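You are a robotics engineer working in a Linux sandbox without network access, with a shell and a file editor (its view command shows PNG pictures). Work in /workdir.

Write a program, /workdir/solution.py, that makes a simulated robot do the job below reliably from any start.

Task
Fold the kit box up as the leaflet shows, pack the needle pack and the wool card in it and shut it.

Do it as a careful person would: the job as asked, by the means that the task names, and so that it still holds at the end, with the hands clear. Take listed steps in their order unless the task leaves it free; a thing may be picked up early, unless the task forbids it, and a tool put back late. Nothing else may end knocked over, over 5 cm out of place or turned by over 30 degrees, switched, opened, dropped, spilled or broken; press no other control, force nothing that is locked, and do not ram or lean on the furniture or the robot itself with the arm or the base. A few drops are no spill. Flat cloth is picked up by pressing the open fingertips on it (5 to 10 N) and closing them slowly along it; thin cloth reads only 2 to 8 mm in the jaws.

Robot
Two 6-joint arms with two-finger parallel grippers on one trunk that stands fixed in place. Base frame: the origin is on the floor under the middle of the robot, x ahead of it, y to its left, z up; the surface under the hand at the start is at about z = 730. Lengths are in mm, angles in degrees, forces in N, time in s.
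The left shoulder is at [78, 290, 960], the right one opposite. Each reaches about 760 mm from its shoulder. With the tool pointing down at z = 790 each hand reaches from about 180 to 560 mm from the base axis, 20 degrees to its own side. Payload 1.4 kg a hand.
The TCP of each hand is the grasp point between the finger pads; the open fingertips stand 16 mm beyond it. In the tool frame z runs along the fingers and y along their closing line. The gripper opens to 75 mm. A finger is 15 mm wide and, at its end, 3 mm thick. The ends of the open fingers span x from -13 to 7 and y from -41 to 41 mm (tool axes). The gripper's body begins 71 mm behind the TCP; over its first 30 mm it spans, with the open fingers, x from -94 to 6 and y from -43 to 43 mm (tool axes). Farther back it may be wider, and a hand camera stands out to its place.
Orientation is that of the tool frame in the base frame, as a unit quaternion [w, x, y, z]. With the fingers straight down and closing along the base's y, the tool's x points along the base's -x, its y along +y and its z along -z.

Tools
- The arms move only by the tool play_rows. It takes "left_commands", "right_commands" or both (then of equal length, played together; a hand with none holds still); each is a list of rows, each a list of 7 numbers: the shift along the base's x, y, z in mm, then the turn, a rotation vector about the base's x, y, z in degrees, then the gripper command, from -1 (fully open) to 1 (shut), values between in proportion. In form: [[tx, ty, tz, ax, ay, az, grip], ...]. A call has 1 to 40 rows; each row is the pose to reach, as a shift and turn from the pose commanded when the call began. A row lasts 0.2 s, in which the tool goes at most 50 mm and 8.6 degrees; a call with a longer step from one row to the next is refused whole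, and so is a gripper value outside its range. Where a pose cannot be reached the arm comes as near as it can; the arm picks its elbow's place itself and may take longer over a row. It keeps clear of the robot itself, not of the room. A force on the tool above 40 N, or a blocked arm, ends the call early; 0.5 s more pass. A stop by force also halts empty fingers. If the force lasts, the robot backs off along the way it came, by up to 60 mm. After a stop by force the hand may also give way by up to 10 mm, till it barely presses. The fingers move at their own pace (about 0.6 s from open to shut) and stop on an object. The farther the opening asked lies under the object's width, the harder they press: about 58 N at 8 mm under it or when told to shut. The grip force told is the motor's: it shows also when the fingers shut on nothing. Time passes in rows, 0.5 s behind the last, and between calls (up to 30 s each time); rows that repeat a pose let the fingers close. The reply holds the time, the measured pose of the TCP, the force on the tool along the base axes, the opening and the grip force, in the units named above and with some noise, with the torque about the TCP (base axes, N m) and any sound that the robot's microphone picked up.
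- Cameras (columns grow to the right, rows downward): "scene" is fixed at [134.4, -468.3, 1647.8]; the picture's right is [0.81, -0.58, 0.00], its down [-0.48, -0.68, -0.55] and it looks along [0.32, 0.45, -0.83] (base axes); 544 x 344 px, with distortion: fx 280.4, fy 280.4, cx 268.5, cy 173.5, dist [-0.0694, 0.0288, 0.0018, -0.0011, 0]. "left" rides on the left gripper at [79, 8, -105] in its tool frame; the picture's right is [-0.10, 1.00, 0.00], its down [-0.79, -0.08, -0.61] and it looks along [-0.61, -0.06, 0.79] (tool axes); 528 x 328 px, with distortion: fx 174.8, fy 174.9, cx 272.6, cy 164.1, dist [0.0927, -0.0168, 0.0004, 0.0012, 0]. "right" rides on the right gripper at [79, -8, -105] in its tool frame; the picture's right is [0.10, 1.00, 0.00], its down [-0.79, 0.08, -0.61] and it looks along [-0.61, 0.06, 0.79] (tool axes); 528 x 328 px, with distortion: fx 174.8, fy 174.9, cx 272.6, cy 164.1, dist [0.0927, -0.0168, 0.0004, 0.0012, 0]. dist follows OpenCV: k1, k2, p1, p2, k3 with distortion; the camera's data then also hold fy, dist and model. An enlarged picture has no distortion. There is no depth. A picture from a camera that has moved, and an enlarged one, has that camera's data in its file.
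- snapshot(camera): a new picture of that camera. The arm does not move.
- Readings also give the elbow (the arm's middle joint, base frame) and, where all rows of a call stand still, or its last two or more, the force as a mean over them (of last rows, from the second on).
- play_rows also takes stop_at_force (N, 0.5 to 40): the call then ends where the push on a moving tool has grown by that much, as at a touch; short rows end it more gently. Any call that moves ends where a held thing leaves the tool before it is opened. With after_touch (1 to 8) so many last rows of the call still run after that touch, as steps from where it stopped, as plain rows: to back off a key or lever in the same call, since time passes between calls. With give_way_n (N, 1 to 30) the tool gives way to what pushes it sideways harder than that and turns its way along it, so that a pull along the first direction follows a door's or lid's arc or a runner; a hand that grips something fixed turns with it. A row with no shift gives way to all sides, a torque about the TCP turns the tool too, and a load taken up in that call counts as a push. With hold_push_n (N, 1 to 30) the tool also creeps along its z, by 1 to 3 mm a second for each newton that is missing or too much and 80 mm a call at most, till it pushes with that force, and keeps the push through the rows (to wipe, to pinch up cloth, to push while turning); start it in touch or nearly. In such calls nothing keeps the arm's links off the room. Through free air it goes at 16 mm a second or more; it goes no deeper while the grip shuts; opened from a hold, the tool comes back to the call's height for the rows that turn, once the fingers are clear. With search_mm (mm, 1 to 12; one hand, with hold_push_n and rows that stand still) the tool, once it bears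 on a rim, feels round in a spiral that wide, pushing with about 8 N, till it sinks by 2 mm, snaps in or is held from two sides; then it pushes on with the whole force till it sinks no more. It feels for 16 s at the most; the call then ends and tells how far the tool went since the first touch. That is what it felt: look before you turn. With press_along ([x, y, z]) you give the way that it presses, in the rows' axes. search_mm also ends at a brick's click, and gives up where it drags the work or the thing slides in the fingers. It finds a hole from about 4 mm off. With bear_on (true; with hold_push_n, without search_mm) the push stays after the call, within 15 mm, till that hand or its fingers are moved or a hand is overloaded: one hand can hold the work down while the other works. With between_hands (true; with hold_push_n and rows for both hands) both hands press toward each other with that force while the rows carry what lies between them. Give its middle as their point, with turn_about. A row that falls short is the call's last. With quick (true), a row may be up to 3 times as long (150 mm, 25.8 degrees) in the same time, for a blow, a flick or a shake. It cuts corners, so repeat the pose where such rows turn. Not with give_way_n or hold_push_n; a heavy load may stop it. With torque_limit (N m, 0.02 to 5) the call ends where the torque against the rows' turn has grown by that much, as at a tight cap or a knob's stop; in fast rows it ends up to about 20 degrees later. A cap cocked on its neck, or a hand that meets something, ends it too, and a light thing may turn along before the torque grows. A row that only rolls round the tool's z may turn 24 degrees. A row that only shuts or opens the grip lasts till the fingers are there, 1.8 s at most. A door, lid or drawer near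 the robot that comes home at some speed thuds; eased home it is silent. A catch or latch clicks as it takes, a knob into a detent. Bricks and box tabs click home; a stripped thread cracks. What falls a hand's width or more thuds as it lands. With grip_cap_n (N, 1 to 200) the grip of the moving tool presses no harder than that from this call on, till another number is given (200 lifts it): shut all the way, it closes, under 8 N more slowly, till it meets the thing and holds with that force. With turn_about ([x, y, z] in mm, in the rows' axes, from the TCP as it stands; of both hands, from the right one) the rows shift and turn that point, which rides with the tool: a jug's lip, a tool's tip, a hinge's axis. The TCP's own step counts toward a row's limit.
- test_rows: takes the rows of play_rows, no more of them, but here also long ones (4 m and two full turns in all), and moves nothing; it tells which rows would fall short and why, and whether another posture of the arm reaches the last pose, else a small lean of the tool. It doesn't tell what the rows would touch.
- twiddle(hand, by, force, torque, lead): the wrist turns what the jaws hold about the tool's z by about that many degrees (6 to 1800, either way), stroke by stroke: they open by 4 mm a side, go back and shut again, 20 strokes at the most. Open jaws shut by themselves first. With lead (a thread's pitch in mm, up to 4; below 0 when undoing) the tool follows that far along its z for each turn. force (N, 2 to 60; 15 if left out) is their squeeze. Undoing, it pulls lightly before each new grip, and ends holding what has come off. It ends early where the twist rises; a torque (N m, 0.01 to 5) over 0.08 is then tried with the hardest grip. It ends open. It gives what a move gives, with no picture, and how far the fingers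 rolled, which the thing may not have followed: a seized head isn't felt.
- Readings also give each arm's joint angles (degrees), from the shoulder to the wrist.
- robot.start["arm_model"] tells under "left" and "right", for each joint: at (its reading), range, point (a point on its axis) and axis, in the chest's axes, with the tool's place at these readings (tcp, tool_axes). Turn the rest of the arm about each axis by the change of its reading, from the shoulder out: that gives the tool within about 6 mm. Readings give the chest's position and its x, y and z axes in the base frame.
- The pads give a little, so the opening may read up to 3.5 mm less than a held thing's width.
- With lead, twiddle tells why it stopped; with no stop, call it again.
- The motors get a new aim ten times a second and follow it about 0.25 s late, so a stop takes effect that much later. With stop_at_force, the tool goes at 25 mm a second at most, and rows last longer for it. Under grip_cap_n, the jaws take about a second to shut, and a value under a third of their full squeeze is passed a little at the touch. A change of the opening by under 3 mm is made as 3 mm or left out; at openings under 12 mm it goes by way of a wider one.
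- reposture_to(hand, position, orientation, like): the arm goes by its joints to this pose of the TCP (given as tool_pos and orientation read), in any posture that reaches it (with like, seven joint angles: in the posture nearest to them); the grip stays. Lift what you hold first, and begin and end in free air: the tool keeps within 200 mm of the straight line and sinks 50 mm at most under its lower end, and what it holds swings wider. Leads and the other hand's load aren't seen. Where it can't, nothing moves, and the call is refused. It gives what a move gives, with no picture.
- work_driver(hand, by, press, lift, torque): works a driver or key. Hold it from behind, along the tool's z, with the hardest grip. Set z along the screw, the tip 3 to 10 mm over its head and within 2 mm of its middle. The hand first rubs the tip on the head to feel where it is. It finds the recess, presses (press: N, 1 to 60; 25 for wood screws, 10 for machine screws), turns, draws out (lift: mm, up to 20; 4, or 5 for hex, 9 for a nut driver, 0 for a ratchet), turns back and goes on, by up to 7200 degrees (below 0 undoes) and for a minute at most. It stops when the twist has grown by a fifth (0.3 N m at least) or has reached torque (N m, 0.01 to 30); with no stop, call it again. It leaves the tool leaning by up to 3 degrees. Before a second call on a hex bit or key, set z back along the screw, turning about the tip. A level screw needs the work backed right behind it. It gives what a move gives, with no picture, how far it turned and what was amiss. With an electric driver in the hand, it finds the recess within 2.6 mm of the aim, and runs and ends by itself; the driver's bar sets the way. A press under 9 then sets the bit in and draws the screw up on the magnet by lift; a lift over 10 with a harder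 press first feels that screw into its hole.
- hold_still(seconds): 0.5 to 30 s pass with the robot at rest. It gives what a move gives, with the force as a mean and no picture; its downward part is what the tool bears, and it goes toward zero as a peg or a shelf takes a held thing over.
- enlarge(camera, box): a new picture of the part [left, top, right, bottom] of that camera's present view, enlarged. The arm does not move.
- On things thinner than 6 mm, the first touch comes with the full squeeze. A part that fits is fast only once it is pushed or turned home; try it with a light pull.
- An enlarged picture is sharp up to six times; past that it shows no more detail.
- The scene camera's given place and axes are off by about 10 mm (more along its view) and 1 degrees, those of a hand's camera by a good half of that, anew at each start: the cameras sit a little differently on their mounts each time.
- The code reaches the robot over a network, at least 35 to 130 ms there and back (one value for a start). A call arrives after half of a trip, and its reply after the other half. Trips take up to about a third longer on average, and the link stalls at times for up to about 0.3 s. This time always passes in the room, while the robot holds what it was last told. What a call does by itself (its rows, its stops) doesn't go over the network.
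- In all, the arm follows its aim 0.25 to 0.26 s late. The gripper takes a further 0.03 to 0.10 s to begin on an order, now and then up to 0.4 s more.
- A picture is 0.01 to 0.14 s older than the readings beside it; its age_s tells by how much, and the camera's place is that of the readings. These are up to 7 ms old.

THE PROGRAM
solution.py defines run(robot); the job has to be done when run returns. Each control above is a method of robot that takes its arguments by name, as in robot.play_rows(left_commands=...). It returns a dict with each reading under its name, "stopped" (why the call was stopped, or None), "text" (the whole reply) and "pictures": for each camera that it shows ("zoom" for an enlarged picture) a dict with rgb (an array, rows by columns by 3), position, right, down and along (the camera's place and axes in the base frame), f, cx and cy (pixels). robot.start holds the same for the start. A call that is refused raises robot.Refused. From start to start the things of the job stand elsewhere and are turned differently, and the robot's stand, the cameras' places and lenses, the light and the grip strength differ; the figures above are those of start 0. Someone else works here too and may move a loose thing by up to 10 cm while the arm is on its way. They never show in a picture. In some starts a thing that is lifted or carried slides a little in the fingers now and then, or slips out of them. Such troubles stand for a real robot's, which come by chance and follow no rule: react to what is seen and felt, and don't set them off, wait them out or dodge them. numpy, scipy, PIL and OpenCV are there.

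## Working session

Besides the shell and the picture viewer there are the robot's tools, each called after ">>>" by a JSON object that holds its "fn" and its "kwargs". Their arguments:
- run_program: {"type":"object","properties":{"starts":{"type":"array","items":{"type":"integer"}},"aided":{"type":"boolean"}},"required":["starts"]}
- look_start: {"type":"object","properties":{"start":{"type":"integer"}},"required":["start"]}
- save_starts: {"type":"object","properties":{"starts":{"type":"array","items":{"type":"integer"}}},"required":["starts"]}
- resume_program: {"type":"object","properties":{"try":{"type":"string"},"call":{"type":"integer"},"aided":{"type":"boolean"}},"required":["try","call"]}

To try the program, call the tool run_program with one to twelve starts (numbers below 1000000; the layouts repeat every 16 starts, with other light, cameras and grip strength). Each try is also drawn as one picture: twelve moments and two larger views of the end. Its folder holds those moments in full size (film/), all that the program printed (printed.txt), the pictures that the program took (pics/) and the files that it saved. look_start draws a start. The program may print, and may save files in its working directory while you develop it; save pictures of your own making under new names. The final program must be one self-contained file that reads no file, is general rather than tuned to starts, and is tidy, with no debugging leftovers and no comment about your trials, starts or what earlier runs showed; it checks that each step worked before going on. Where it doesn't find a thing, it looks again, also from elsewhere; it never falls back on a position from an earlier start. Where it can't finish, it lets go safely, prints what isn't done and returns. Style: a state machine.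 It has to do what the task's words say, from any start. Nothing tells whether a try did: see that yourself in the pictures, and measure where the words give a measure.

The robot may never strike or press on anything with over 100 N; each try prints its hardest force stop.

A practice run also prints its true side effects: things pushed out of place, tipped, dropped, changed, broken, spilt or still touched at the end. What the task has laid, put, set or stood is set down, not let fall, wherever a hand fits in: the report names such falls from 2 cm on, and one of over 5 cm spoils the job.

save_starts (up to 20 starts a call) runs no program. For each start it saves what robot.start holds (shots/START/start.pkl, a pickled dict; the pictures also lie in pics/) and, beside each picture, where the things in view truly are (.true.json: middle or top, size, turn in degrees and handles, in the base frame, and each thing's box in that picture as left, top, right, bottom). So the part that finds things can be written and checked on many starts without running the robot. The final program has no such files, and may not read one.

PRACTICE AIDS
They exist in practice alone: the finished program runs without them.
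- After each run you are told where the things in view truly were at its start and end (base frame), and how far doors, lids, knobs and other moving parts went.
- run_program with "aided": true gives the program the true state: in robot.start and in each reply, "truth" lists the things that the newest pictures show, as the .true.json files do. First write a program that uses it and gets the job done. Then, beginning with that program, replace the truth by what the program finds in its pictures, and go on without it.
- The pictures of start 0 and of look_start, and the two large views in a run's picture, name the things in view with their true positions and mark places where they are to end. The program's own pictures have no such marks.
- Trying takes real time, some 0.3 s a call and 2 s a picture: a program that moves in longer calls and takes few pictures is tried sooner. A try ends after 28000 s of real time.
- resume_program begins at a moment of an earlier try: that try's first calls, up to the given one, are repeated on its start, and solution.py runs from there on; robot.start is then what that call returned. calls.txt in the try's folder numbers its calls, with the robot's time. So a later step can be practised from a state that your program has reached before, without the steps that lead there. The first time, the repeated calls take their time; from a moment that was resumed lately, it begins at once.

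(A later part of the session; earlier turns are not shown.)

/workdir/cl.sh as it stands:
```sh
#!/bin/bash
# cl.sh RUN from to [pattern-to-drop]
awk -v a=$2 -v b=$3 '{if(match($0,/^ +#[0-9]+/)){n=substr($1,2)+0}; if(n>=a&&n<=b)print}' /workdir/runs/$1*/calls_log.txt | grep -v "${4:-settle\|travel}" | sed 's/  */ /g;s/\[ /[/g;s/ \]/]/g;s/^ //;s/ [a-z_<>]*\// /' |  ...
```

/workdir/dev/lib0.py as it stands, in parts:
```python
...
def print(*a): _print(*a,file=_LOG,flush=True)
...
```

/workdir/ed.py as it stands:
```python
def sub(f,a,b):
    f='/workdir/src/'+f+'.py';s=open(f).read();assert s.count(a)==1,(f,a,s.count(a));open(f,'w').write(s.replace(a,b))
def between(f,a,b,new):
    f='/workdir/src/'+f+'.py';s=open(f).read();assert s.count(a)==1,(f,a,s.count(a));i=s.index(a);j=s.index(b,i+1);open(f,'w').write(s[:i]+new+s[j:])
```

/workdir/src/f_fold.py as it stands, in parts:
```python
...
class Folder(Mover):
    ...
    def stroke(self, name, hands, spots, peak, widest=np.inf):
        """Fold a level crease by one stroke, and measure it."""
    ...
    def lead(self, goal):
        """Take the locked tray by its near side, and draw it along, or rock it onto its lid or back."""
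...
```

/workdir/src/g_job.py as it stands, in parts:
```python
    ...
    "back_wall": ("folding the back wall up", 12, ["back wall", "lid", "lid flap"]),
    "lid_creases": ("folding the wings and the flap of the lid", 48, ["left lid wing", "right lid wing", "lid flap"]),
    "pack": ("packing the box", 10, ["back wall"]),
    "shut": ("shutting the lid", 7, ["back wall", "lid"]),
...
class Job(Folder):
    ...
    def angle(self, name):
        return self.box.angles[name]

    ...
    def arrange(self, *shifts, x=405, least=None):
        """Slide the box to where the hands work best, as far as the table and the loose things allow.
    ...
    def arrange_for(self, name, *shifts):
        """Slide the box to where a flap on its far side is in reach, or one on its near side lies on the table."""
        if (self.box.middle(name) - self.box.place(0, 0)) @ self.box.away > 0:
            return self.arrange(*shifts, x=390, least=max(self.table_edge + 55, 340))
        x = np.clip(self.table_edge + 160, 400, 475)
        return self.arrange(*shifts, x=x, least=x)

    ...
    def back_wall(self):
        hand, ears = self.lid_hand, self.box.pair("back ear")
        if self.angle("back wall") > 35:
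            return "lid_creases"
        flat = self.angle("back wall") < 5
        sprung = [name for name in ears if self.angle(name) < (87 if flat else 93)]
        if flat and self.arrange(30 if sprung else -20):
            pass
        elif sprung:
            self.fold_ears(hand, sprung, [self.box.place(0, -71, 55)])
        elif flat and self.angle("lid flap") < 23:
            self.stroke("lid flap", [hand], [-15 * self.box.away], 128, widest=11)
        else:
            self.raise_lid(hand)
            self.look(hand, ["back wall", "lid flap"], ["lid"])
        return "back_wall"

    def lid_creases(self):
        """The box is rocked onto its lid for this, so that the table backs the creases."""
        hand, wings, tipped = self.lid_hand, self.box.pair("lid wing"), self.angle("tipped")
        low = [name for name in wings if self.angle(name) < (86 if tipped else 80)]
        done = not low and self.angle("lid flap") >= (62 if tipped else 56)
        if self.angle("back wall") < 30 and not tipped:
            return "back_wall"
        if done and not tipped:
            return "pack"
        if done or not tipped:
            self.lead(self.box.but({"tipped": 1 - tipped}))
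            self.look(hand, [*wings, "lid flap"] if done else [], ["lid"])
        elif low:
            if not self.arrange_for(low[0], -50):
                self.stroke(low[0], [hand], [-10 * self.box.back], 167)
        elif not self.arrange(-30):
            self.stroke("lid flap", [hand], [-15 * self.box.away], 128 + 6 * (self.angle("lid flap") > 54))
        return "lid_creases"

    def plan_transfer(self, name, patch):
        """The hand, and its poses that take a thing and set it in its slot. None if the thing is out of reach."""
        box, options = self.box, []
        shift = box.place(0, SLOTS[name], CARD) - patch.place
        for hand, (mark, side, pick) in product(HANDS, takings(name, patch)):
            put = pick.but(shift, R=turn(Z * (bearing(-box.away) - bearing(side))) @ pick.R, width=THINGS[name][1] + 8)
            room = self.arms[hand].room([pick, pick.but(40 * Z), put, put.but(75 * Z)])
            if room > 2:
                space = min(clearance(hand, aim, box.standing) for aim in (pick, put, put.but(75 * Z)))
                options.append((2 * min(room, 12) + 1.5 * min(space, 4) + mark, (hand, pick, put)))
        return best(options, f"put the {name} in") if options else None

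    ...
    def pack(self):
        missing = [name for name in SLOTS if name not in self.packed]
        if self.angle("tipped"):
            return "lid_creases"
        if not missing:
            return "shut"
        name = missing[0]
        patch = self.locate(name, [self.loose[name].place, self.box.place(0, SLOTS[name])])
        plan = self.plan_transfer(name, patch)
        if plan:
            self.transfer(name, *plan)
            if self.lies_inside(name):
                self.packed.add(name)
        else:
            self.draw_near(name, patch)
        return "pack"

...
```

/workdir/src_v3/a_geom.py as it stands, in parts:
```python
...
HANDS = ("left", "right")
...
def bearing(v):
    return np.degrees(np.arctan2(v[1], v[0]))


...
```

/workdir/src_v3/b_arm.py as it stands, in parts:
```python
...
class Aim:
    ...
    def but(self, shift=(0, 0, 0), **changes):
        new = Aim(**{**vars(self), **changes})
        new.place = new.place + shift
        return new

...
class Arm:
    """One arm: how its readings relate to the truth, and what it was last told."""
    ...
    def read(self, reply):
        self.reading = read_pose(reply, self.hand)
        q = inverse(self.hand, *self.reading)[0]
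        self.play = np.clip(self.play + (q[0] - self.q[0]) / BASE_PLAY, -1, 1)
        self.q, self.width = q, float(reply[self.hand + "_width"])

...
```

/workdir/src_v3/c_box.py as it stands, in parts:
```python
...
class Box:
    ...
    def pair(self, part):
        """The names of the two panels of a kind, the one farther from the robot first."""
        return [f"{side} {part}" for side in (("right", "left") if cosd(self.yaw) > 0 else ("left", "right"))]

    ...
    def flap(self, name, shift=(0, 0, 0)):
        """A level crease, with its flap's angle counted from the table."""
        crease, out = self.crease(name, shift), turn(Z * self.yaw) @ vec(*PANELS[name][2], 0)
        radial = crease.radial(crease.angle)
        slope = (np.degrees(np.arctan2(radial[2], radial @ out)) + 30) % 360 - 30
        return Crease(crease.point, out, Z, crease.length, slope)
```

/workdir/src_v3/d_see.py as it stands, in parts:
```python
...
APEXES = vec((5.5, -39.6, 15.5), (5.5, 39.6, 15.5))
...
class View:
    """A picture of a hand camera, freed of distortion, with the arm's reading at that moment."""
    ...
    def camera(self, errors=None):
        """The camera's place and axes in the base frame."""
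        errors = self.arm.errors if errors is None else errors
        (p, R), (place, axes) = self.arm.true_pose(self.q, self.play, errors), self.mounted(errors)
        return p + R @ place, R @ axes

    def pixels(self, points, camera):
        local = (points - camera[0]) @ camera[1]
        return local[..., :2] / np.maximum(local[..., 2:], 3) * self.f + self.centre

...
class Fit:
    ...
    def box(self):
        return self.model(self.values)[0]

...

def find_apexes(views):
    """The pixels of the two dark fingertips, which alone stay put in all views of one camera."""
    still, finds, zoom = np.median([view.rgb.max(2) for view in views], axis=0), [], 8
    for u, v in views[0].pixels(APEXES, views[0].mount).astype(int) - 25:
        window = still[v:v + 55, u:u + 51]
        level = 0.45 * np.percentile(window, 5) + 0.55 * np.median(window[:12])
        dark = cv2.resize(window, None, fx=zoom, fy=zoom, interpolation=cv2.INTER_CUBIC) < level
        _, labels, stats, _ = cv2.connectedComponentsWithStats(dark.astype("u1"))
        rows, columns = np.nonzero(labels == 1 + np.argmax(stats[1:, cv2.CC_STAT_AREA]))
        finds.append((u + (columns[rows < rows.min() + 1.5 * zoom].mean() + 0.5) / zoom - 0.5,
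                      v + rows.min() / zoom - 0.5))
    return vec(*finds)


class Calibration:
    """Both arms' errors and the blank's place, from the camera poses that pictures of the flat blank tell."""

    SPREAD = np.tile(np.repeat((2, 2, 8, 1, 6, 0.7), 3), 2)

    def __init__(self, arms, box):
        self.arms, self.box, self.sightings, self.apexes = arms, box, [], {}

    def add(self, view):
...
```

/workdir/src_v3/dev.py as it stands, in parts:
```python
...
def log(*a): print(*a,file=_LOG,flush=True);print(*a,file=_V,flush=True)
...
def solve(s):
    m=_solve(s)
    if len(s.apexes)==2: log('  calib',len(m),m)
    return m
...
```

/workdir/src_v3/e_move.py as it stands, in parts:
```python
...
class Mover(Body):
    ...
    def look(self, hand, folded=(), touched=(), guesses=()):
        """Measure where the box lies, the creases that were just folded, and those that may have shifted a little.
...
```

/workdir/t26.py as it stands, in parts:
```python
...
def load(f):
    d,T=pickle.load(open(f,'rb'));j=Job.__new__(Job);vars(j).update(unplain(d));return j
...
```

>>> {"fn": "resume_program", "kwargs": {"try": "099_start67", "call": 889, "aided": true}}

```text
start 67: the program ran to its end; ended at 3274 s after 583 calls; force stops 0; side effects: kit box right dust is still touched; picture: runs/100_start67/film.png
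truly, at the start (base frame, mm): kit box middle [504.0, -41.0, 731.0], turned 141.0 degrees; needle pack middle [508.0, -380.0, 740.0], turned -32.0 degrees; kit box inside top [503.0, -42.0, 733.0], turned 141.0 degrees; wool card middle [542.0, 315.0, 739.0], turned 175.0 degrees; kit box lid middle [380.0, -196.0, 731.0], turned to 0.0 degrees (shut 90.0, open 0.0); kit box right lid wing middle [298.0, -135.0, 731.0], turned to 0.0 degrees (shut 90.0, open 0.0); kit box back wall middle [440.0, -121.0, 731.0], turned to 0.0 degrees (shut 90.0, open 0.0); kit box right back ear middle [353.0, -50.0, 731.0], turned to 0.0 degrees (shut 90.0, open 0.0); kit box lid flap middle [322.0, -268.0, 731.0], turned to 0.0 degrees (shut 90.0, open 0.0); kit box right side middle [417.0, 29.0, 731.0], turned to -0.0 degrees (shut 90.0, open 0.0); kit box left lid wing middle [457.0, -262.0, 731.0], turned to 0.0 degrees (shut 90.0, open 0.0); kit box right front ear middle [481.0, 109.0, 731.0], turned to -0.0 degrees (shut 90.0, open 0.0); kit box left back ear middle [528.0, -190.0, 731.0], turned to 0.0 degrees (shut 90.0, open 0.0); kit box left side middle [592.0, -111.0, 731.0], turned to 0.0 degrees (shut 90.0, open 0.0); kit box front wall middle [568.0, 39.0, 731.0], turned to -0.0 degrees (shut 90.0, open 0.0); kit box wall top middle [586.0, 61.0, 731.0], turned to -0.0 degrees (shut 90.0, open 0.0)
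truly, at the end (base frame, mm): kit box middle [334.0, -164.0, 732.0], turned 91.0 degrees; needle pack middle [508.0, -380.0, 740.0], turned -32.0 degrees; wool card middle [542.0, 315.0, 739.0], turned 175.0 degrees; kit box left lid wing middle [185.0, -267.0, 831.0], turned to 15.0 degrees (shut 90.0, open 0.0); kit box left side middle [335.0, -251.0, 757.0], turned to 89.2 degrees (shut 90.0, open 0.0); kit box left back ear middle [262.0, -223.0, 757.0], turned to 91.0 degrees (shut 90.0, open 0.0); kit box lid flap middle [133.0, -167.0, 905.0], turned to 0.1 degrees (shut 90.0, open 0.0); kit box lid middle [181.0, -166.0, 826.0], turned to 18.1 degrees (shut 90.0, open 0.0); kit box back wall middle [238.0, -165.0, 748.0], turned to 40.5 degrees (shut 90.0, open 0.0); kit box wall top middle [407.0, -163.0, 783.0], turned to 90.6 degrees (shut 90.0, open 0.0); kit box inner wall middle [404.0, -163.0, 757.0], turned to 88.6 degrees (shut 90.0, open 0.0); kit box front wall middle [411.0, -163.0, 757.0], turned to 89.4 degrees (shut 90.0, open 0.0); kit box right back ear middle [261.0, -107.0, 757.0], turned to 91.7 degrees (shut 90.0, open 0.0); kit box right lid wing middle [178.0, -65.0, 829.0], turned to 0.6 degrees (shut 90.0, open 0.0); thread reel middle [627.0, -590.0, 751.0], turned -90.0 degrees
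truly, parts that move: kit box lid turns from 90 (shut) to 0 (open) degrees: 0 at the start, 0 to 28.4 on the way, 18.1 at the end; kit box right lid wing turns from 90 (shut) to 0 (open) degrees: 0 at the start, 0 to 0.8 on the way, 0.6 at the end; kit box back wall turns from 90 (shut) to 0 (open) degrees: 0 at the start, 0 to 79 on the way, 40.5 at the end; kit box right back ear turns from 90 (shut) to 0 (open) degrees: 0 at the start, 0 to 157.6 on the way, 91.7 at the end; kit box lid flap turns from 90 (shut) to 0 (open) degrees: 0 at the start, -16.8 to 9.6 on the way, 0.1 at the end; kit box right side turns from 90 (shut) to 0 (open) degrees: -0 at the start, -0 to 91.5 on the way, 89.3 at the end; kit box left lid wing turns from 90 (shut) to 0 (open) degrees: 0 at the start, 0 to 37.1 on the way, 15 at the end; kit box right front ear turns from 90 (shut) to 0 (open) degrees: -0 at the start, -0 to 89.6 on the way, 89.6 at the end
Not done: folding the wings and the flap of the lid, packing the box, shutting the lid, tucking the wings and the flap of the lid in
```

```bash
cd /workdir; cat runs/100_start67/log.txt | cut -c1-150 | head -44; grep -c lead runs/100_start67/log.txt;  ./cl.sh 100_start67 889 960 'travel\|settle' | grep -v '^see' | head -50
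```

```text
resumed /workdir/runs/099_start67/st_1877.6.pkl
== lid_creases #889 t=1877.6 real=54 [419, 36] 172.0 t0 bw=38 fw=90 iw=88 lbe=95 lfe=90 ls=90 l=18 rbe=94 rfe=90 rs=92 wt=92
  lead #889-896
  see r (424,28,167) err[ 8.5 12.5  0.4] l=17/16 q0.99/147/1 TIP 34
  lead #899-906
  see r (394,35,172) err[ 6.4 14.5  0.9] q0.99/110/1 TIP 35
  stroke llw r cam+1 tilt0 roll33 d10 peak40 N23 room38
  see r (400,31,169) err[ 6.8 -2.2 -0.3] llw=14/15 q0.84/274/2
  lead #932-938
  see r (397,23,163) err[ 8.7 -0.9 -0.1] l=14/15 q0.96/164/1
  lead #940-947
  see r (395,15,157) err[ 9.5 -0.4 -0.7] l=16/16 q0.88/145/1
  lead #949-955
  see r (394,5,152) err[ 9.6 -0.4  0.1] l=19/16 q0.87/144/1
  lead #957-963
  see r (392,-6,147) err[10.1 -0.9  0.3] l=19/17 q0.93/140/1
  lead #965-971
  see r (387,-23,142) err[ 5.1 -7.9  0. ] l=19/17 q0.86/125/1
  lead #973-979
  see r (387,-35,138) err[ 2.5 -8.2  0.7] l=18/16 q0.92/134/1
  lead #982-989
  see r (393,-41,132) err[ 5.  -1.8 -0.8] l=17/17 q0.98/141/1
  lead #992-999
  see r (394,-53,125) err[ 4.9 -2.2 -0.8] l=18/17 q0.96/146/1
  lead #1002-1009
  see r (393,-68,119) err[ 6.2 -3.7  1. ] l=16/17 q0.87/138/1
  lead #1011-1021
  see r (400,-74,117) err[ 6.  -4.6 -1.4] l=12/17 q0.72/126/1
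  lead #1025-1035
  see r (406,-79,115) err[ 4.7 -1.3 -0.5] l=15/16 q0.96/167/1
  lead #1039-1049
  see r (408,-83,115) err[ 5.3 -2.3  0.6] l=14/17 q0.92/147/1
  lead #1053-1062
  see r (409,-85,115) err[ 3.7 -3.4 -0.1] l=12/17 q0.87/141/1
  lead #1066-1076
  see r (413,-91,114) err[ 5.9 -4.7 -1.4] l=10/17 q0.74/127/1
  lead #1080-1087
  see r (401,-100,108) err[ 1.3 -4.8 -0.8] l=8/17 q0.86/127/1
  lead #1089-1098
  see r (404,-100,108) err[ 4.6 -2.2 -0.7] l=8/16 q0.87/138/1
  lead #1102-1108
  see r (392,-109,103) err[ 2.6 -4.1  0.2] l=11/17 q0.89/129/1
  lead #1110-1119
  see r (385,-112,103) err[-3.9 -4.4 -0.1] l=11/16 q0.82/117/1
47
#892 lead:1628 r[85.5 -3. 33.2] m[0.5 3. -1.7] w30.7 g0 F2 L9 | [419, 36] 172.0 t0 bw=38
#893 lead:1629 r[86.3 -2.6 31.1] m[-0.3 2.6 0.4] w2.3 g28 F1 L7 | [416, 29] 167.0 t0 bw=34
#894 lead:1630 r[85.4 32. 72.2] m[0.6 1.3 -0.8] w2.3 g28 F1 L4 | [415, 14] 167.0 t36 bw=36
#895 let_go:1097 r[85.8 32.2 72.] m[0.2 1.1 -0.6] w30.4 g0 F1 L4 | [416, 15] 167.0 t34 bw=34
#896 let_go:1098 r[85.8 54. 105.5] m[-0.6 3.3 -2.1] w30.4 g0 F2 L4 | [416, 15] 167.0 t34 bw=34
lead #889-896
STATE lid_creases 899 1898.7
#902 lead:1628 r[84.7 31.6 68.7] m[1.3 -0.8 1.1] w31.3 g0 F2 L4 | [416, 15] 167.0 t34 bw=34
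#903 lead:1629 r[81.6 28.2 69.4] m[4.4 2.6 0.4] w2.5 g28 F2 L3 | [417, 10] 162.0 t35 bw=35
#904 lead:1630 r[109.9 33.6 67.6] m[8.3 -3.3 2.1] w2.5 g28 F2 L13 | [388, 22] 171.0 t33 bw=35
#905 let_go:1097 r[85.8 34.4 67.] m[0.2 -3.6 2.8] w29.4 g0 F2 L6 | [388, 21] 171.0 t35 bw=35
#906 let_go:1098 r[84.4 54.2 101.7] m[0.9 -0.5 0.9] w29.4 g0 F1 L4 | [388, 21] 171.0 t35 bw=35
lead #899-906
STATE lid_creases 909 1919.4
stroke llw r cam+1 tilt0 roll33 d10 peak40 N23 room38
#916 roll_over:1393 r[-103.9 203.2 -2.5] m[-2.1 -0.2 3.8] w68.0 g0 F7 L19 | [387, 15] 170.0 t42 bw=33
#917 roll_over:1393 r[-103.6 203.2 -3.3] m[-2.4 -0.2 4.5] w68.0 g0 F10 L32 | [387, 15] 170.0 t42 bw=33
#918 roll_over:1393 r[-102.1 202.1 -3.6] m[2.6 0.9 5.2] w55.6 g0 F11 L34 | [387, 14] 171.0 t42 bw=33
#919 roll_over:1393 r[-100.3 201.8 -5.9] m[0.8 1.2 7.5] w55.6 g0 F23 L70 | [387, 14] 171.0 t42 bw=33
#920 roll_over:1395 r[-99.2 201.5 -5.5] m[-0.3 1.5 7.1] w49.1 g12 F23 L70 | [387, 14] 171.0 t43 bw=33
#921 roll_over:1395 r[-69.4 202.3 -4.1] m[-2.6 0.7 7.6] w48.5 g15 F23 L71 | [387, 14] 171.0 t43 bw=33 llw=14
#922 roll_over:1395 r[-67. 202.6 -4.] m[-5. 0.4 8.1] w47.7 g11 F22 L92 | [387, 14] 171.0 t43 bw=33 llw=28
#923 roll_over:1395 r[-71.2 201.5 -5.7] m[-0.8 1.5 10.3] w40.1 g6 F19 L114 | [387, 14] 171.0 t43 bw=33 llw=37
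#924 roll_over:1398 r[-71.1 201.6 -5.8] m[-0.9 1.4 10.4] w39.9 g6 F19 L114 | [387, 14] 171.0 t43 bw=33 llw=37
#925 roll_over:1400 r[-78.1 201.3 1.] m[6.1 1.7 3.7] w74.3 g0 F7 L61 | [387, 14] 171.0 t43 bw=33 llw=15
#926 roll_over:1400 r[-78.6 204.2 3.3] m[6.6 -1.2 1.3] w75.0 g0 F1 L9 | [387, 14] 171.0 t42 bw=33 llw=15
#927 stroke:1411 r[-77. 205.7 11.4] m[5. -2.7 1.2] w75.0 g0 F1 L8 | [389, 19] 170.0 t37 bw=33 llw=15
#928 stroke:1412 r[-72.1 202.3 56.7] m[0.1 0.7 2.6] w75.0 g0 F1 L9 | [391, 32] 170.0 t15 bw=31 llw=15
STATE lid_creases 932 1960.4
#934 lead:1628 r[86.8 0.5 32.1] m[-0.8 -0.5 -0.6] w30.0 g0 F2 L8 | [393, 33] 169.0 t0 bw=30 llw=15
#935 lead:1629 r[87.8 1.6 29.3] m[-1.8 -1.6 2.2] w2.3 g28 F2 L5 | [387, 25] 163.0 t0 bw=30 llw=15
#936 lead:1630 r[87.5 27.5 62.6] m[-1.5 -3. 2.4] w2.3 g28 F1 L2 | [385, 14] 164.0 t29 bw=30 llw=15
#937 let_go:1097 r[87.5 26.9 63.5] m[-1.5 -2.5 1.5] w30.4 g0 F2 L4 | [387, 18] 163.0 t21 bw=30 llw=15
#938 let_go:1098 r[85.6 45.3 99.] m[-0.3 -1.4 1.] w30.4 g0 F1 L3 | [388, 24] 163.0 t0 bw=32 llw=15
lead #932-938
STATE lid_creases 940 1979.6
#943 lead:1628 r[85.9 1.9 32.2] m[0.1 -1.9 -0.7] w29.6 g0 F1 L8 | [388, 24] 163.0 t0 bw=32 llw=15
#944 lead:1629 r[87.3 3.6 28.7] m[-1.3 -3.6 2.8] w2.3 g28 F1 L5 | [384, 16] 157.0 t0 bw=32 llw=15
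#945 lead:1630 r[86.2 28.5 63.3] m[-0.2 -3.3 2.4] w2.3 g28 F3 L2 | [382, 5] 158.0 t29 bw=32 llw=15
#946 let_go:1097 r[86.2 28.5 63.5] m[-0.3 -3.2 2.2] w30.4 g0 F2 L5 | [386, 15] 158.0 t0 bw=33 llw=15
#947 let_go:1098 r[85.1 46.4 98.7] m[0.1 -1.2 1.7] w30.4 g0 F1 L4 | [386, 15] 158.0 t0 bw=33 llw=15
lead #940-947
STATE lid_creases 949 2000.1
#951 lead:1628 r[85.3 1. 33.3] m[0.7 -1. -1.8] w29.8 g0 F2 L10 | [386, 15] 158.0 t0 bw=33 llw=15
#952 lead:1629 r[86.2 1.5 30.5] m[-0.2 -1.5 1.] w2.3 g28 F3 L7 | [383, 7] 152.0 t1 bw=33 llw=15
#953 lead:1630 r[86.1 27.2 62.9] m[-0.2 -3. 2.] w2.3 g29 F2 L2 | [379, -3] 152.0 t28 bw=33 llw=15
#954 let_go:1097 r[86.8 28. 62.8] m[-0.9 -3.8 2.1] w30.4 g0 F2 L5 | [384, 5] 152.0 t0 bw=34 llw=15
#955 let_go:1098 r[85.2 45.4 99.6] m[0.1 -1.8 0.3] w30.4 g0 F1 L3 | [384, 5] 152.0 t0 bw=34 llw=15
lead #949-955
STATE lid_creases 957 2019.2
```

```bash
cd /workdir; head -30 runs/098_start67/log.txt | cut -c1-260; cat > t42.py <<'E'
import sys,glob,pickle,os
os.chdir('/tmp');src=''.join(open(f).read() for f in sorted(glob.glob('/workdir/src/[a-g]_*.py')));exec(src)
np.set_printoptions(precision=1,suppress=True,linewidth=220)
for d in sorted(glob.glob('/workdir/runs/'+sys.argv[1]+'*')):
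    fs=sorted(glob.glob(d+'/p0*.pkl'))
    if not fs: continue
    p=pickle.load(open(fs[-1],'rb'))
    print(d.split('/')[-1],*[f"{h[0]} q{p['arms'][h]['errors'][:6]} cam{p['arms'][h]['errors'][12:]}" for h in HANDS])
E
python3 t42.py 098; python3 t42.py 092
```

```text
== find_blank #0 t=0 real=0 [504, -41] 141.0 t0 
== calibrate #4 t=4.8 real=3 [504, -41] 141.0 t0 
  calib 19 [2.3 2.3 4.4 2.5 1.7 1.5 1.4 0.8 1.3 2.3 2.3 3.2 3.1 2.9 6.8 2.4 3.2 2.6 4.3]
  edge 310.0 far 716 find_things [509.6 -41.9 141.2] [504, -41] 141.0 t0 
== find_things #46 t=96.5 real=54 [504, -41] 141.0 t0 
  found wool card [547.6 318. ] 174 [ 5.6  3.  -0.6] calls 5
  found needle pack [ 505.9 -380.7] 148 [-2.1 -0.7 -0.2] calls 4
  see r (507,-43,141) err[ 3.2 -2.1  0.3] q0.92/108/1
== make_room #57 t=128.6 real=67 [504, -41] 141.0 t0 
== sides #57 t=128.6 real=67 [504, -41] 141.0 t0 
  NOTE arrange/slide:1354  left hand out of reach, approached as far as the arm can: row 11 (row 11: the arm would meet the robot's body;
  slide to (375,90,177)
  see r (427,79,165) err[10.9 -0.7 -0.2] q0.96/208/2
  slide to (375,90,177)
  see r (375,97,176) err[9.3 2.6 0.6] q0.99/124/1
  stroke ls l cam-1 tilt0 roll33 d10 peak39 N21 room28
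  see l (367,96,176) err[3.2 0.8 0.2] ls=-1/0 q1.00/266/2
  stroke ls l cam-1 tilt0 roll33 d10 peak39 N23 room30
  NOTE stroke/roll_over:1395 row 1 (left hand): the force on the tool passed its limit at 40 N (the readings are from after the stop); the commanded pose is now the measured one
  TROUBLE Trouble('the robot stopped a move') ['sides:1927', 'stroke:1409', 'roll_over:1395', 'move:360', 'move_both:369', 'play:405']
  see r (371,95,177) err[10.8  0.9 -0.3] ls=-1/0 rs=-3/0 q0.99/212/2
  stroke ls l cam-1 tilt0 roll33 d10 peak39 N20 room29
  see l (360,97,178) err[ 3.   0.6 -0.1] ls=-1/0 q1.00/261/2
  stroke ls l cam-1 tilt0 roll33 d10 peak39 N23 room32
  see l (354,97,179) err[ 2.9  1.  -0.1] ls=7/8 q1.00/259/2
  slide to (375,90,177)
  see r (378,92,177) err[10.5  0.5  0.4] q0.98/124/1
  stroke ls l cam-1 tilt0 roll33 d13 peak48 N22 room27
  see l (369,93,178) err[2.8 1.6 0.2] ls=13/14 q1.00/264/2
  stroke ls l cam-1 tilt0 roll33 d14 peak55 N23 room30
098_start44 l q[ 0.7  1.  -0.2 -1.9  1.6  0.8] cam[-7.3 -4.4  4.2 -0.1 -0.9 -0.5] r q[-0.2  0.6  0.3 -0.7 -0.7  1.3] cam[-0.1 -6.2 -1.1  0.1  0.3 -0.3]
098_start52 l q[-0.8  0.5 -0.4  3.9 -0.7 -0.7] cam[ 1.  -6.1  2.2  0.5 -1.1  0. ] r q[ 0.5  0.1  0.1  0.6 -1.2  1.5] cam[ 4.4 -3.2 -1.8 -0.2 -0.6 -0. ]
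098_start55 l q[ 0.2  0.1  0.6 -1.7  1.2  1.6] cam[12.3  2.3 -4.1 -0.2 -0.3  0. ] r q[-0.2  0.4 -0.  -0.6  0.4  1.8] cam[-3.6 -7.9  3.4 -0.  -0.  -0. ]
098_start56 l q[ 0.3  0.9 -1.  -3.  -0.9 -1. ] cam[-5.1 -2.9  9.6  0.3 -0.6  0.1] r q[-1.1  0.6  0.5 -1.4 -1.   5.5] cam[-4.5  2.6  0.2 -0.5 -0.2  0.1]
098_start59 l q[-0.5 -0.1  0.3  4.   3.2  1.5] cam[-3.1 -1.3 -2.5  0.  -0.2 -0.3] r q[ 0.8  0.3  0.3  0.2 -0.6  1. ] cam[12.2  1.1 -9.  -0.3 -1.2 -0.2]
098_start60 l q[ 0.6  0.8  0.2 -2.   1.5  0.8] cam[ 1.2  5.4 -8.6 -0.2 -0.2 -0. ] r q[-0.3  0.5  0.1 -0.5 -0.6  1.5] cam[ 8.2 -3.3 -4.3 -0.5 -0.2 -0.1]
098_start66 l q[ 0.   1.2 -0.4  1.6  3.8  0.6] cam[ 3.4 -4.7  4.7 -0.1 -1.  -0.9] r q[ 0.6  0.2  0.3 -0.4  0.6  1.7] cam[-5.5  1.9  6.3 -0.7 -0.5 -0.3]
098_start67 l q[ 0.3  0.3  0.2 -1.   1.3  3.2] cam[ 5.8  2.8 -4.5  0.5 -0.1 -0.6] r q[-1.   1.3  0.1 -0.1 -2.4 -0.7] cam[-1.8  9.2 -5.8 -0.3 -0.2  5.1]
098_start69 l q[-0.   0.3  0.2 -0.2 -0.1  0.8] cam[-1.  -2.4  2.1  0.6 -0.3 -0.2] r q[ 0.1  1.3 -0.6 -0.  -0.   0.4] cam[ 8.9 -6.3  2.3  0.4 -0.1 -0.3]
098_start71 l q[ 0.3  0.3  0.2 -1.3  1.1  1.5] cam[-4.8  1.5  7.4  0.3  0.  -0.5] r q[-0.2  0.4  0.  -0.6  0.5  1.8] cam[-1.2  3.6  1.8 -0.2 -0.2  0.4]
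098_start78 l q[0.2 0.1 0.2 1.3 0.5 1. ] cam[ 4.2  4.7  1.7  0.1 -0.2  0.2] r q[-0.7  0.1  0.8  1.8 -0.7 -3.9] cam[  3.3  -1.8 -10.6   0.1  -0.5   0.5]
098_start79 l q[-1.2  0.6  0.8  2.9 -3.   1.6] cam[-3.5  3.9  5.  -0.   0.3 -0.3] r q[ 0.9  0.6 -0.  -0.4  0.8  1.8] cam[ 4.  -0.9 -0.1 -0.2 -0.7  0. ]
092_start40 l q[ 0.4  0.5 -0.8 -3.  -0.8 -0.9] cam[-8.  -1.9  5.7  0.2 -0.7  0.2] r q[-1.   0.7  0.9 -1.7 -1.   5. ] cam[ 3.7 -0.7  6.9 -0.6  0.4  0.4]
092_start48 l q[-0.1 -0.2  0.7  1.6  0.7 -0.6] cam[ 0.1  1.1 12.2  0.1 -0.4  0.3] r q[ 1.3  1.1 -0.4  1.4  3.5 -3.4] cam[ 0.1 -1.5  8.8  0.3  0.1 -0.2]
092_start49 l q[ 1.   0.3  0.4 -4.  -0.2  1.8] cam[ 6.2  8.4 -0.9  0.1  0.2  0.5] r q[-1.4  0.1  0.4  2.4 -0.4  2.7] cam[-3.  -3.2 -1.9 -0.1 -0.3 -0.1]
092_start50 l q[-0.1  0.5  0.   1.4  3.6  0.6] cam[-1.6  2.7 -4.9  0.1 -0.  -0.2] r q[ 0.9  0.5  0.4 -0.7  0.7  1.9] cam[ 5.   2.6 -1.3 -1.  -0.3 -0.3]
092_start51 l q[ 0.4  0.5 -0.2 -0.9  1.5  3.2] cam[ -5.6 -10.1   2.9  -0.5  -0.2  -0.6] r q[-0.7  1.7  0.1 -0.5 -2.6  4.6] cam[ 4.   3.5 -4.9  0.2 -0.9  0.6]
092_start53 l q[ 0.1  0.4  0.3 -0.2 -0.2  0.4] cam[ 1.1 -2.  -0.1 -0.4 -0.3  0. ] r q[ 0.1  0.8 -0.2 -0.2 -0.1  0.8] cam[-7.3  6.9 11.5 -0.2 -0.2 -0.3]
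092_start54 l q[-0.4 -0.1  0.5  0.7 -0.6  2.5] cam[-1.5 -1.7 -1.   0.3 -0.3  0. ] r q[ 0.2  1.4 -0.4 -0.4  0.4  0.6] cam[  6.4  -1.7 -10.6  -0.2  -0.4   0.3]
092_start57 l q[-0.4  0.4 -0.6  1.5 -0.8 -3. ] cam[-4.6  0.6 -5.1  0.5 -0.5 -0.4] r q[-0.1  0.5  0.1  1.2 -0.8  2.7] cam[ 5.9 -5.3  0.6 -0.4  0.  -0.9]
092_start58 l q[-0.9  0.5  0.8  0.1  0.3  0.7] cam[  3.6   3.3 -10.3  -0.   -0.4  -0. ] r q[ 0.3  0.1 -0.2 -3.1 -2.2 -1.6] cam[ 4.7 -4.  -4.9 -0.1 -0.7 -0.2]
092_start61 l q[ 0.7  0.3  0.4 -0.6  0.9 -1.4] cam[-6.4  5.5  4.1 -0.3 -0.2 -0. ] r q[-0.3  0.1  0.3  1.8  1.2  3.9] cam[ 6.7 -0.9 -0.9 -0.1 -1.3  0.3]
092_start62 l q[ 0.1 -0.   0.8  0.9  0.5  1. ] cam[ 4.1  7.6 -9.9  0.8 -0.3  0.1] r q[-0.7  0.2  0.4  2.2 -0.7 -4.3] cam[-6.6 -1.7  6.5 -0.1 -1.   0.3]
092_start63 l q[-1.1  0.8  0.8  2.7 -2.9  1.5] cam[12.2  0.2 -8.9 -0.3 -0.   0.2] r q[ 1.   0.8 -0.  -0.6  0.7  1.9] cam[ 1.2  3.9  5.3 -0.1 -0.   0. ]
```

```bash
cd /workdir; cat > t43.py <<'E'
import sys,glob,pickle,os
os.chdir('/tmp');src=''.join(open(f).read() for f in sorted(glob.glob('/workdir/src/[a-g]_*.py')));exec(src)
np.set_printoptions(precision=1,suppress=True,linewidth=220)
from PIL import Image
def views_of(d,hand):
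    out=[]
    for f in sorted(glob.glob(d+'/p0*.pkl'))[:24]:
        p=pickle.load(open(f,'rb'))
        if p['hand']!=hand or p['box'] is None: continue
        a=Arm.__new__(Arm);vars(a).update(p['arms'][hand]);out.append(View(a,p['pic'],p['other']))
    return out[:9]
if __name__=='__main__':
  tiles=[]
  for d in sorted(sum([glob.glob('/workdir/runs/'+a+'*') for a in sys.argv[1:]],[])):
    row=[]
    for h in HANDS:
        vs=views_of(d,h);ap=find_apexes(vs);nom=vs[0].pixels(APEXES,vs[0].mount)
        still=np.median([v.rgb for v in vs],axis=0)
        print(d.split('/')[-1],h,(ap-nom).ravel())
        for (u,v),a in zip(nom.astype(int)-25,ap):
            w=cv2.resize(still[v:v+55,u:u+51].clip(0,255).astype('u1'),None,fx=4,fy=4,interpolation=cv2.INTER_CUBIC)
            cv2.circle(w,(int((a[0]-u+.5)*4),int((a[1]-v+.5)*4)),3,(255,0,0),1);row.append(w)
    tiles.append(np.hstack(row))
  Image.fromarray(np.vstack(tiles)).save('/workdir/v/a.png')
E
python3 t43.py 098_start67 098_start66 092_start51
```

```text
092_start51 left [ 4.5 -6.4  9.9 -6.8]
092_start51 right [-0.4 -3.4 -3.6 -3.7]
098_start66 left [1.4 0.7 4.3 1.6]
098_start66 right [-6.4 -4.9  0.2 -4.2]
098_start67 left [ 2.5 -0.2 -2.3  1.5]
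098_start67 right [ -2.8  -1.8  19.9 -11.8]
```

View /workdir/v/a.png

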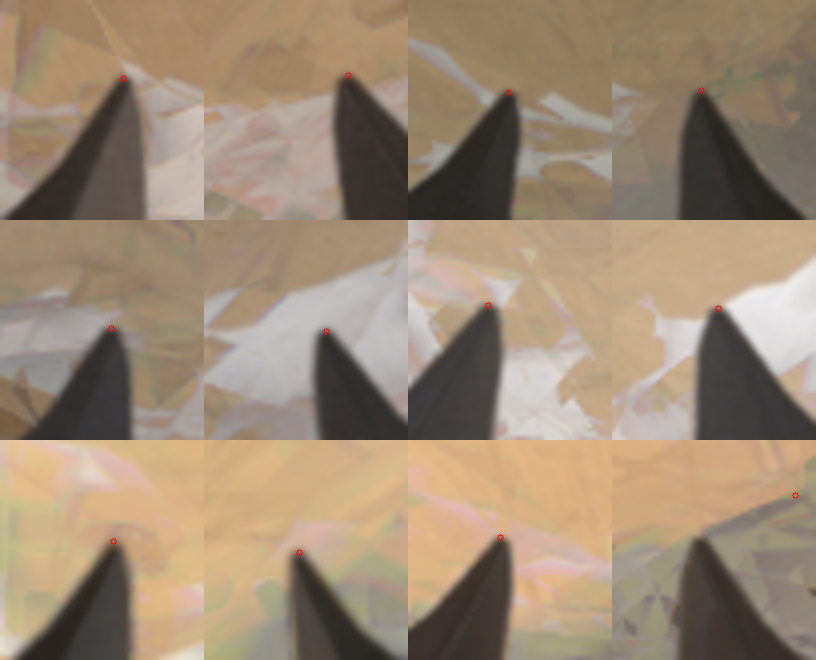

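```bash
cd /workdir; cat > t44.py <<'E'
exec(open('/workdir/t43.py').read().split("if __name__")[0])
import inspect
fa=src[src.index('def find_apexes'):src.index('class Calibration')]
def variant(p):
    g=dict(globals());exec(fa.replace('np.median([view.rgb.max(2) for view in views], axis=0)',f'np.percentile([view.rgb.max(2) for view in views],{p}, axis=0)'),g);return g['find_apexes']
V={p:variant(p) for p in(50,75,88,100)}
D={p:[] for p in V}
for d in sorted(sum([glob.glob('/workdir/runs/'+a+'*') for a in sys.argv[1:]],[])):
    for h in HANDS:
        vs=views_of(d,h)
        if len(vs)<9: continue
        nom=vs[0].pixels(APEXES,vs[0].mount);r={p:f(vs) for p,f in V.items()}
        a=r[88];dv=a[1]-a[0];dn=nom[1]-nom[0]
        for p in V: D[p].append((r[p]-r[88]).ravel())
        print(d.split('/')[-1],h[0],*[abs(r[p]-r[88]).max().round(1) for p in V],'ang',round(bearing(dv)-bearing(dn),1),'len',round(np.linalg.norm(dv)/np.linalg.norm(dn),3))
for p in V: print(p,np.median(D[p],0).round(2).tolist())
E
python3 t44.py 098 092 | awk '{printf "%s | ", $0; if(NR%3==0)print ""}'
```

```text
092_start40 l 0.1 0.0 0.0 0.6 ang -0.3 len 1.078 | 092_start40 r 0.2 0.4 0.0 0.2 ang -0.7 len 1.028 | 092_start48 l 0.1 0.1 0.0 0.3 ang -0.2 len 1.082 | 
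092_start48 r 0.2 0.1 0.0 0.3 ang 0.3 len 1.054 | 092_start49 l 0.3 0.1 0.0 0.0 ang -0.2 len 0.96 | 092_start49 r 0.2 0.4 0.0 0.1 ang -0.1 len 0.997 | 
092_start50 l 0.5 0.4 0.0 0.1 ang 0.2 len 0.981 | 092_start50 r 0.2 0.1 0.0 0.1 ang -0.4 len 0.979 | 092_start51 l 0.4 0.4 0.0 0.0 ang 0.3 len 1.054 | 
092_start51 r 0.2 0.1 0.0 0.0 ang 0.2 len 0.969 | 092_start53 l 0.1 0.2 0.0 0.1 ang -0.4 len 0.999 | 092_start53 r 0.5 0.2 0.0 0.4 ang -0.1 len 1.124 | 
092_start54 l 0.1 0.2 0.0 0.2 ang 0.2 len 1.005 | 092_start54 r 0.1 0.1 0.0 0.1 ang -0.1 len 0.922 | 092_start57 l 0.1 0.1 0.0 0.1 ang 0.2 len 0.994 | 
092_start57 r 0.9 0.0 0.0 0.4 ang -0.0 len 0.992 | 092_start58 l 0.1 0.1 0.0 0.1 ang 0.0 len 0.919 | 092_start58 r 0.1 0.1 0.0 0.3 ang -0.0 len 0.958 | 
092_start61 l 0.4 0.2 0.0 0.2 ang -0.3 len 1.047 | 092_start61 r 0.4 0.4 0.0 0.9 ang -0.5 len 0.971 | 092_start62 l 0.1 0.1 0.0 0.1 ang 0.3 len 0.928 | 
092_start62 r 0.2 0.2 0.0 0.1 ang -0.4 len 1.069 | 092_start63 l 0.1 0.1 0.0 0.1 ang -0.3 len 0.909 | 092_start63 r 0.1 0.1 0.0 0.2 ang 0.2 len 1.041 | 
098_start44 l 0.2 0.2 0.0 0.5 ang -0.0 len 1.069 | 098_start44 r 0.3 0.2 0.0 0.6 ang 0.7 len 0.992 | 098_start52 l 0.1 0.2 0.0 0.1 ang 0.0 len 1.026 | 
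098_start52 r 0.9 0.1 0.0 0.6 ang -0.8 len 0.974 | 098_start55 l 0.2 0.1 0.0 0.1 ang -0.1 len 0.935 | 098_start55 r 0.1 0.1 0.0 0.1 ang 0.1 len 1.029 | 
098_start56 l 0.1 0.0 0.0 0.2 ang 0.2 len 1.087 | 098_start56 r 0.1 0.1 0.0 0.0 ang -0.1 len 1.029 | 098_start59 l 0.4 0.1 0.0 0.5 ang 0.2 len 0.997 | 
098_start59 r 0.6 0.2 0.0 0.1 ang -0.5 len 0.911 | 098_start60 l 0.1 0.2 0.0 0.1 ang -0.2 len 0.954 | 098_start60 r 0.1 0.1 0.0 0.4 ang -0.3 len 0.945 | 
098_start66 l 0.2 0.2 0.0 0.2 ang 0.5 len 1.028 | 098_start66 r 0.1 0.1 0.0 0.0 ang -0.0 len 1.067 | 098_start67 l 0.2 0.1 0.0 0.1 ang 0.6 len 0.95 | 
098_start67 r 23.8 0.2 0.0 0.5 ang 0.2 len 0.987 | 098_start69 l 0.4 0.4 0.0 0.1 ang 0.6 len 1.018 | 098_start69 r 0.4 0.1 0.0 0.6 ang 0.3 len 0.981 | 
098_start71 l 0.2 0.0 0.0 0.1 ang 0.4 len 1.076 | 098_start71 r 0.2 0.1 0.0 0.2 ang -0.5 len 1.015 | 098_start78 l 0.2 0.2 0.0 0.1 ang -0.2 len 0.983 | 
098_start78 r 0.4 0.1 0.0 0.4 ang -0.7 len 0.937 | 098_start79 l 0.2 0.1 0.0 0.1 ang 0.5 len 1.041 | 098_start79 r 0.2 0.1 0.0 0.2 ang -0.2 len 0.988 | 
50 [-0.03, 0.0, 0.03, 0.0] | 75 [-0.01, 0.0, 0.0, 0.0] | 88 [0.0, 0.0, 0.0, 0.0] | 
100 [0.01, 0.0, -0.03, 0.0] | 
```

```bash
cd /workdir; python3 - <<'E'
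from ed import *
sub('d_see','''    """The pixels of the two dark fingertips, which alone stay put in all views of one camera."""
    still, finds, zoom = np.median([view.rgb.max(2) for view in views], axis=0), [], 8
''','''    """The pixels of the two fingertips, which alone are dark in all views of one camera."""
    still, finds, zoom = np.percentile([view.rgb.max(2) for view in views], 85, axis=0), [], 8
''')
between('g_job','    def lid_creases(self):','    def plan_transfer','''    def rock_over(self):
        """With the box rocked onto its lid, the table backs the creases of the wings and of the flap."""
        if self.angle("tipped"):
            return "lid_creases"
        if self.angle("back wall") <= 35:
            return "back_wall"
        self.lead(self.box.but({"tipped": 1}))
        self.look(self.lid_hand, touched=["lid"])
        return "rock_over"

    def lid_creases(self):
        hand, low = self.lid_hand, [name for name in self.box.pair("lid wing") if self.angle(name) < 86]
        if not self.angle("tipped"):
            return "rock_over"
        if low:
            if not self.arrange_for(low[0], -50):
                self.stroke(low[0], [hand], [-10 * self.box.back], 167)
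        elif self.angle("lid flap") >= 62:
            return "rock_back"
        elif not self.arrange(-30):
            self.stroke("lid flap", [hand], [-15 * self.box.away], 128 + 6 * (self.angle("lid flap") > 54))
        return "lid_creases"

    def rock_back(self):
        wings = self.box.pair("lid wing")
        if not self.angle("tipped"):
            return "pack" if min(map(self.angle, wings)) >= 80 and self.angle("lid flap") >= 56 else "rock_over"
        self.lead(self.box.but({"tipped": 0}))
        self.look(self.lid_hand, [*wings, "lid flap"], ["lid"])
        return "rock_back"

''')
sub('g_job','''        if self.angle("back wall") > 35:
            return "lid_creases"
''','''        if self.angle("back wall") > 35:
            return "rock_over"
''')
sub('g_job','''        if self.angle("tipped"):
            return "lid_creases"
        if not missing:''','''        if self.angle("tipped"):
            return "rock_back"
        if not missing:''')
sub('g_job','''    "lid_creases": ("folding the wings and the flap of the lid", 48, ["left lid wing", "right lid wing", "lid flap"]),
''','''    "rock_over": ("rocking the box onto its lid", 16, ["back wall"]),
    "lid_creases": ("folding the wings and the flap of the lid", 48, ["left lid wing", "right lid wing", "lid flap"]),
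    "rock_back": ("rocking the box back onto its floor", 12, ["back wall"]),
''')
sub('dev',"if len(s.apexes)==2: log('  calib',len(m),m)","if len(s.apexes)==2: log('  calib',len(m),m,*[s.arms[h].errors[15:] for h in HANDS])")
E
for s in 56 60 69 78; do echo "--- $s"; sed -n '/== pack/,/== shut/p' runs/098_start$s/log.txt | cut -c1-170; done; sed -n '/== make_room/,/== sides/p' runs/098_start69/log.txt | cut -c1-170
```

```text
--- 56
== pack #1057 t=2099.1 real=1058 [405, 30] 178.0 t0 bw=35 fw=89 iw=88 lbe=90 lfe=90 llw=88 ls=89 lf=78 rbe=90 rfe=90 rlw=96 rs=90 wt=92
  found needle pack [ 668.1 -336.5] 149 [  9.1 -11.5  -1. ] calls 2
  transfer needle pack ('right', array([ 4.9, -1.5, -8.6]))
  shift_of needle pack 48.4
  see r (420,26,176) err[14.9 -3.8 -1.6] q0.92/149/1
  inside needle pack False ([584.0, -305.0, 740.0], 151.0, 0)
  found needle pack [ 591.4 -313.9] 149 [ 7.4 -8.9 -1.5] calls 7
  transfer needle pack ('right', array([ 2.9, -1.7, -9.4]))
  shift_of needle pack 1.7
  see r (418,24,177) err[13.2 -5.6 -1. ] q0.92/134/1
  inside needle pack False ([586.0, -320.0, 740.0], 151.0, 0)
  found needle pack [ 593.7 -328.3] 150 [ 7.7 -8.3 -0.8] calls 2
  transfer needle pack ('right', array([ 3. , -1.7, -9.4]))
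  shift_of needle pack 2.4
  see r (418,25,177) err[12.5 -5.1 -0.9] q0.88/128/1
  inside needle pack True ([405.0, -7.0, 743.0], 178.0, 0)
  found wool card [595.5 345.3] 106 [17.5 -6.7 -0.5] calls 6
  transfer wool card ('left', array([ 1.8, -1.3, -9.8]))
  shift_of wool card 2.7
  see l (418,21,177) err[13.  -9.3 -1.4] q0.91/149/1
  inside wool card True ([405.0, 49.0, 742.0], -2.0, 0)
== shut #1147 t=2270.3 real=1130 [405, 30] 178.0 t0 bw=35 fw=89 iw=88 lbe=90 lfe=90 llw=88 ls=89 lf=78 rbe=90 rfe=90 rlw=96 rs=90 wt=92
--- 60
== pack #1122 t=2324.3 real=1118 [411, -43] 3.0 t0 bw=35 fw=89 iw=89 lbe=90 lfe=90 llw=98 ls=90 lf=71 rbe=90 rfe=90 rlw=91 rs=90 wt=90
  found needle pack [ 488.3 -281.2] 148 [ 2.3  0.8 -0.7] calls 5
  transfer needle pack ('right', array([ 1.5, -0.9, -9.8]))
  shift_of needle pack 1.0
  see r (417,-42,3) err[6.  0.7 0.4] q0.99/136/1
  inside needle pack True ([410.0, -10.0, 743.0], -177.0, 0)
  found wool card [460.4 387.3] 6 [ 6.4  4.3 -0.2] calls 5
  transfer wool card ('left', array([ 1.7,  0.2, -9.8]))
  shift_of wool card 74.3
  see l (416,-44,3) err[ 5.  -0.6  0.4] q0.97/137/1
  inside wool card False ([531.0, 405.0, 739.0], 8.0, 0)
  found wool card [537.8 409.4] 8 [6.8 4.4 0.2] calls 4
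  transfer wool card ('left', array([ 1.7,  0.2, -9.8]))
  shift_of wool card 3.6
  see l (416,-44,3) err[ 5.8 -0.8  0.4] q0.98/139/1
  inside wool card True ([407.0, -58.0, 742.0], 4.0, 0)
== shut #1192 t=2469.4 real=1177 [410, -43] 3.0 t0 bw=35 fw=89 iw=89 lbe=90 lfe=90 llw=98 ls=90 lf=71 rbe=90 rfe=90 rlw=91 rs=90 wt=90
--- 69
== pack #1082 t=2111.4 real=1053 [413, 49] 175.0 t0 bw=35 fw=89 iw=88 lbe=90 lfe=90 llw=96 ls=89 lf=78 rbe=90 rfe=90 rlw=98 rs=89 wt=91
  found needle pack [ 488.2 -339.5] 30 [ 3.2 -2.5  0.8] calls 4
  transfer needle pack ('right', array([ 1.5,  0.9, -9.8]))
  shift_of needle pack 11.6
  see r (414,50,176) err[0.8 1.2 0.7] q0.93/157/1
  inside needle pack False ([485.0, -337.0, 740.0], 29.0, 0)
  found needle pack [ 487.9 -339. ] 30 [ 2.9 -2.   0.8] calls 5
  transfer needle pack ('right', array([ 1.5,  0.9, -9.8]))
  shift_of needle pack 9.3
  see r (414,49,176) err[0.6 0.3 0.7] q0.95/174/1
  inside needle pack True ([412.0, 14.0, 743.0], -4.0, 0)
  found wool card [429.4 487.6] 71 [-0.6  1.6  0.1] calls 3
  transfer wool card ('left', array([ 0.6,  1.6, -9.8]))
  shift_of wool card 1.7
  see l (415,45,175) err[ 1.6 -4.2  0.3] q0.94/202/1
  inside wool card True ([416.0, 68.0, 742.0], -5.0, 0)
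== shut #1152 t=2266.2 real=1117 [413, 49] 175.0 t0 bw=35 fw=89 iw=88 lbe=90 lfe=90 llw=96 ls=89 lf=78 rbe=90 rfe=90 rlw=98 rs=89 wt=91
--- 78
== pack #1129 t=2259.4 real=1076 [416, -20] 3.0 t0 bw=35 fw=89 iw=89 lbe=90 lfe=90 llw=94 ls=89 lf=85 rbe=89 rfe=90 rlw=87 rs=89 wt=90
  found needle pack [ 572.5 -351.6] 104 [-6.5 -6.6 -0.3] calls 5
  transfer needle pack ('right', array([ 0.4, -1.7, -9.8]))
  shift_of needle pack 4.4
  see r (411,-24,2) err[-5.1 -3.9 -0.9] q0.94/136/1
  inside needle pack True ([413.0, 13.0, 743.0], 2.0, 0)
  found wool card [563.2 336.1] 36 [-5.8 -4.9  0. ] calls 2
  transfer wool card ('left', array([ 1.4,  1. , -9.8]))
  shift_of wool card 72.8
  see l (410,-24,2) err[-6.4 -3.6 -0.8] q0.91/175/1
  inside wool card False ([481.0, 312.0, 739.0], 36.0, 0)
  found wool card [474.7 307.5] 35 [-6.3 -4.5 -0.9] calls 7
  transfer wool card ('left', array([ 1.4,  1. , -9.8]))
  shift_of wool card 0.5
  see l (410,-24,2) err[-6.3 -4.4 -0.5] q0.94/166/1
  inside wool card True ([421.0, -38.0, 742.0], 3.0, 0)
== shut #1209 t=2408.3 real=1136 [416, -20] 3.0 t0 bw=35 fw=89 iw=89 lbe=90 lfe=90 llw=94 ls=89 lf=85 rbe=89 rfe=90 rlw=87 rs=89 wt=90
== make_room #59 t=135.8 real=71 [406, 194] 174.0 t0 
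  shove needle pack ('right', array([   0., -140.,    0.]))
  shift_of needle pack 10.4
  found needle pack [ 487.1 -219.8] 30 [ 3.1 -1.8  0.6] calls 5
  shove needle pack ('right', array([   0., -120.,    0.]))
  shift_of needle pack 10.0
  found needle pack [ 487.  -220.2] 30 [ 3.  -2.2  0.7] calls 5
  shove needle pack ('right', array([   0., -120.,    0.]))
  shift_of needle pack 10.6
  found needle pack [ 487. -220.] 30 [ 3.  -2.   0.7] calls 5
  shove needle pack ('right', array([   0., -120.,    0.]))
  shift_of needle pack 9.7
  found needle pack [ 488.3 -339.8] 29 [ 3.3 -2.8  0.4] calls 4
== sides #105 t=229.3 real=106 [406, 194] 174.0 t0 
```

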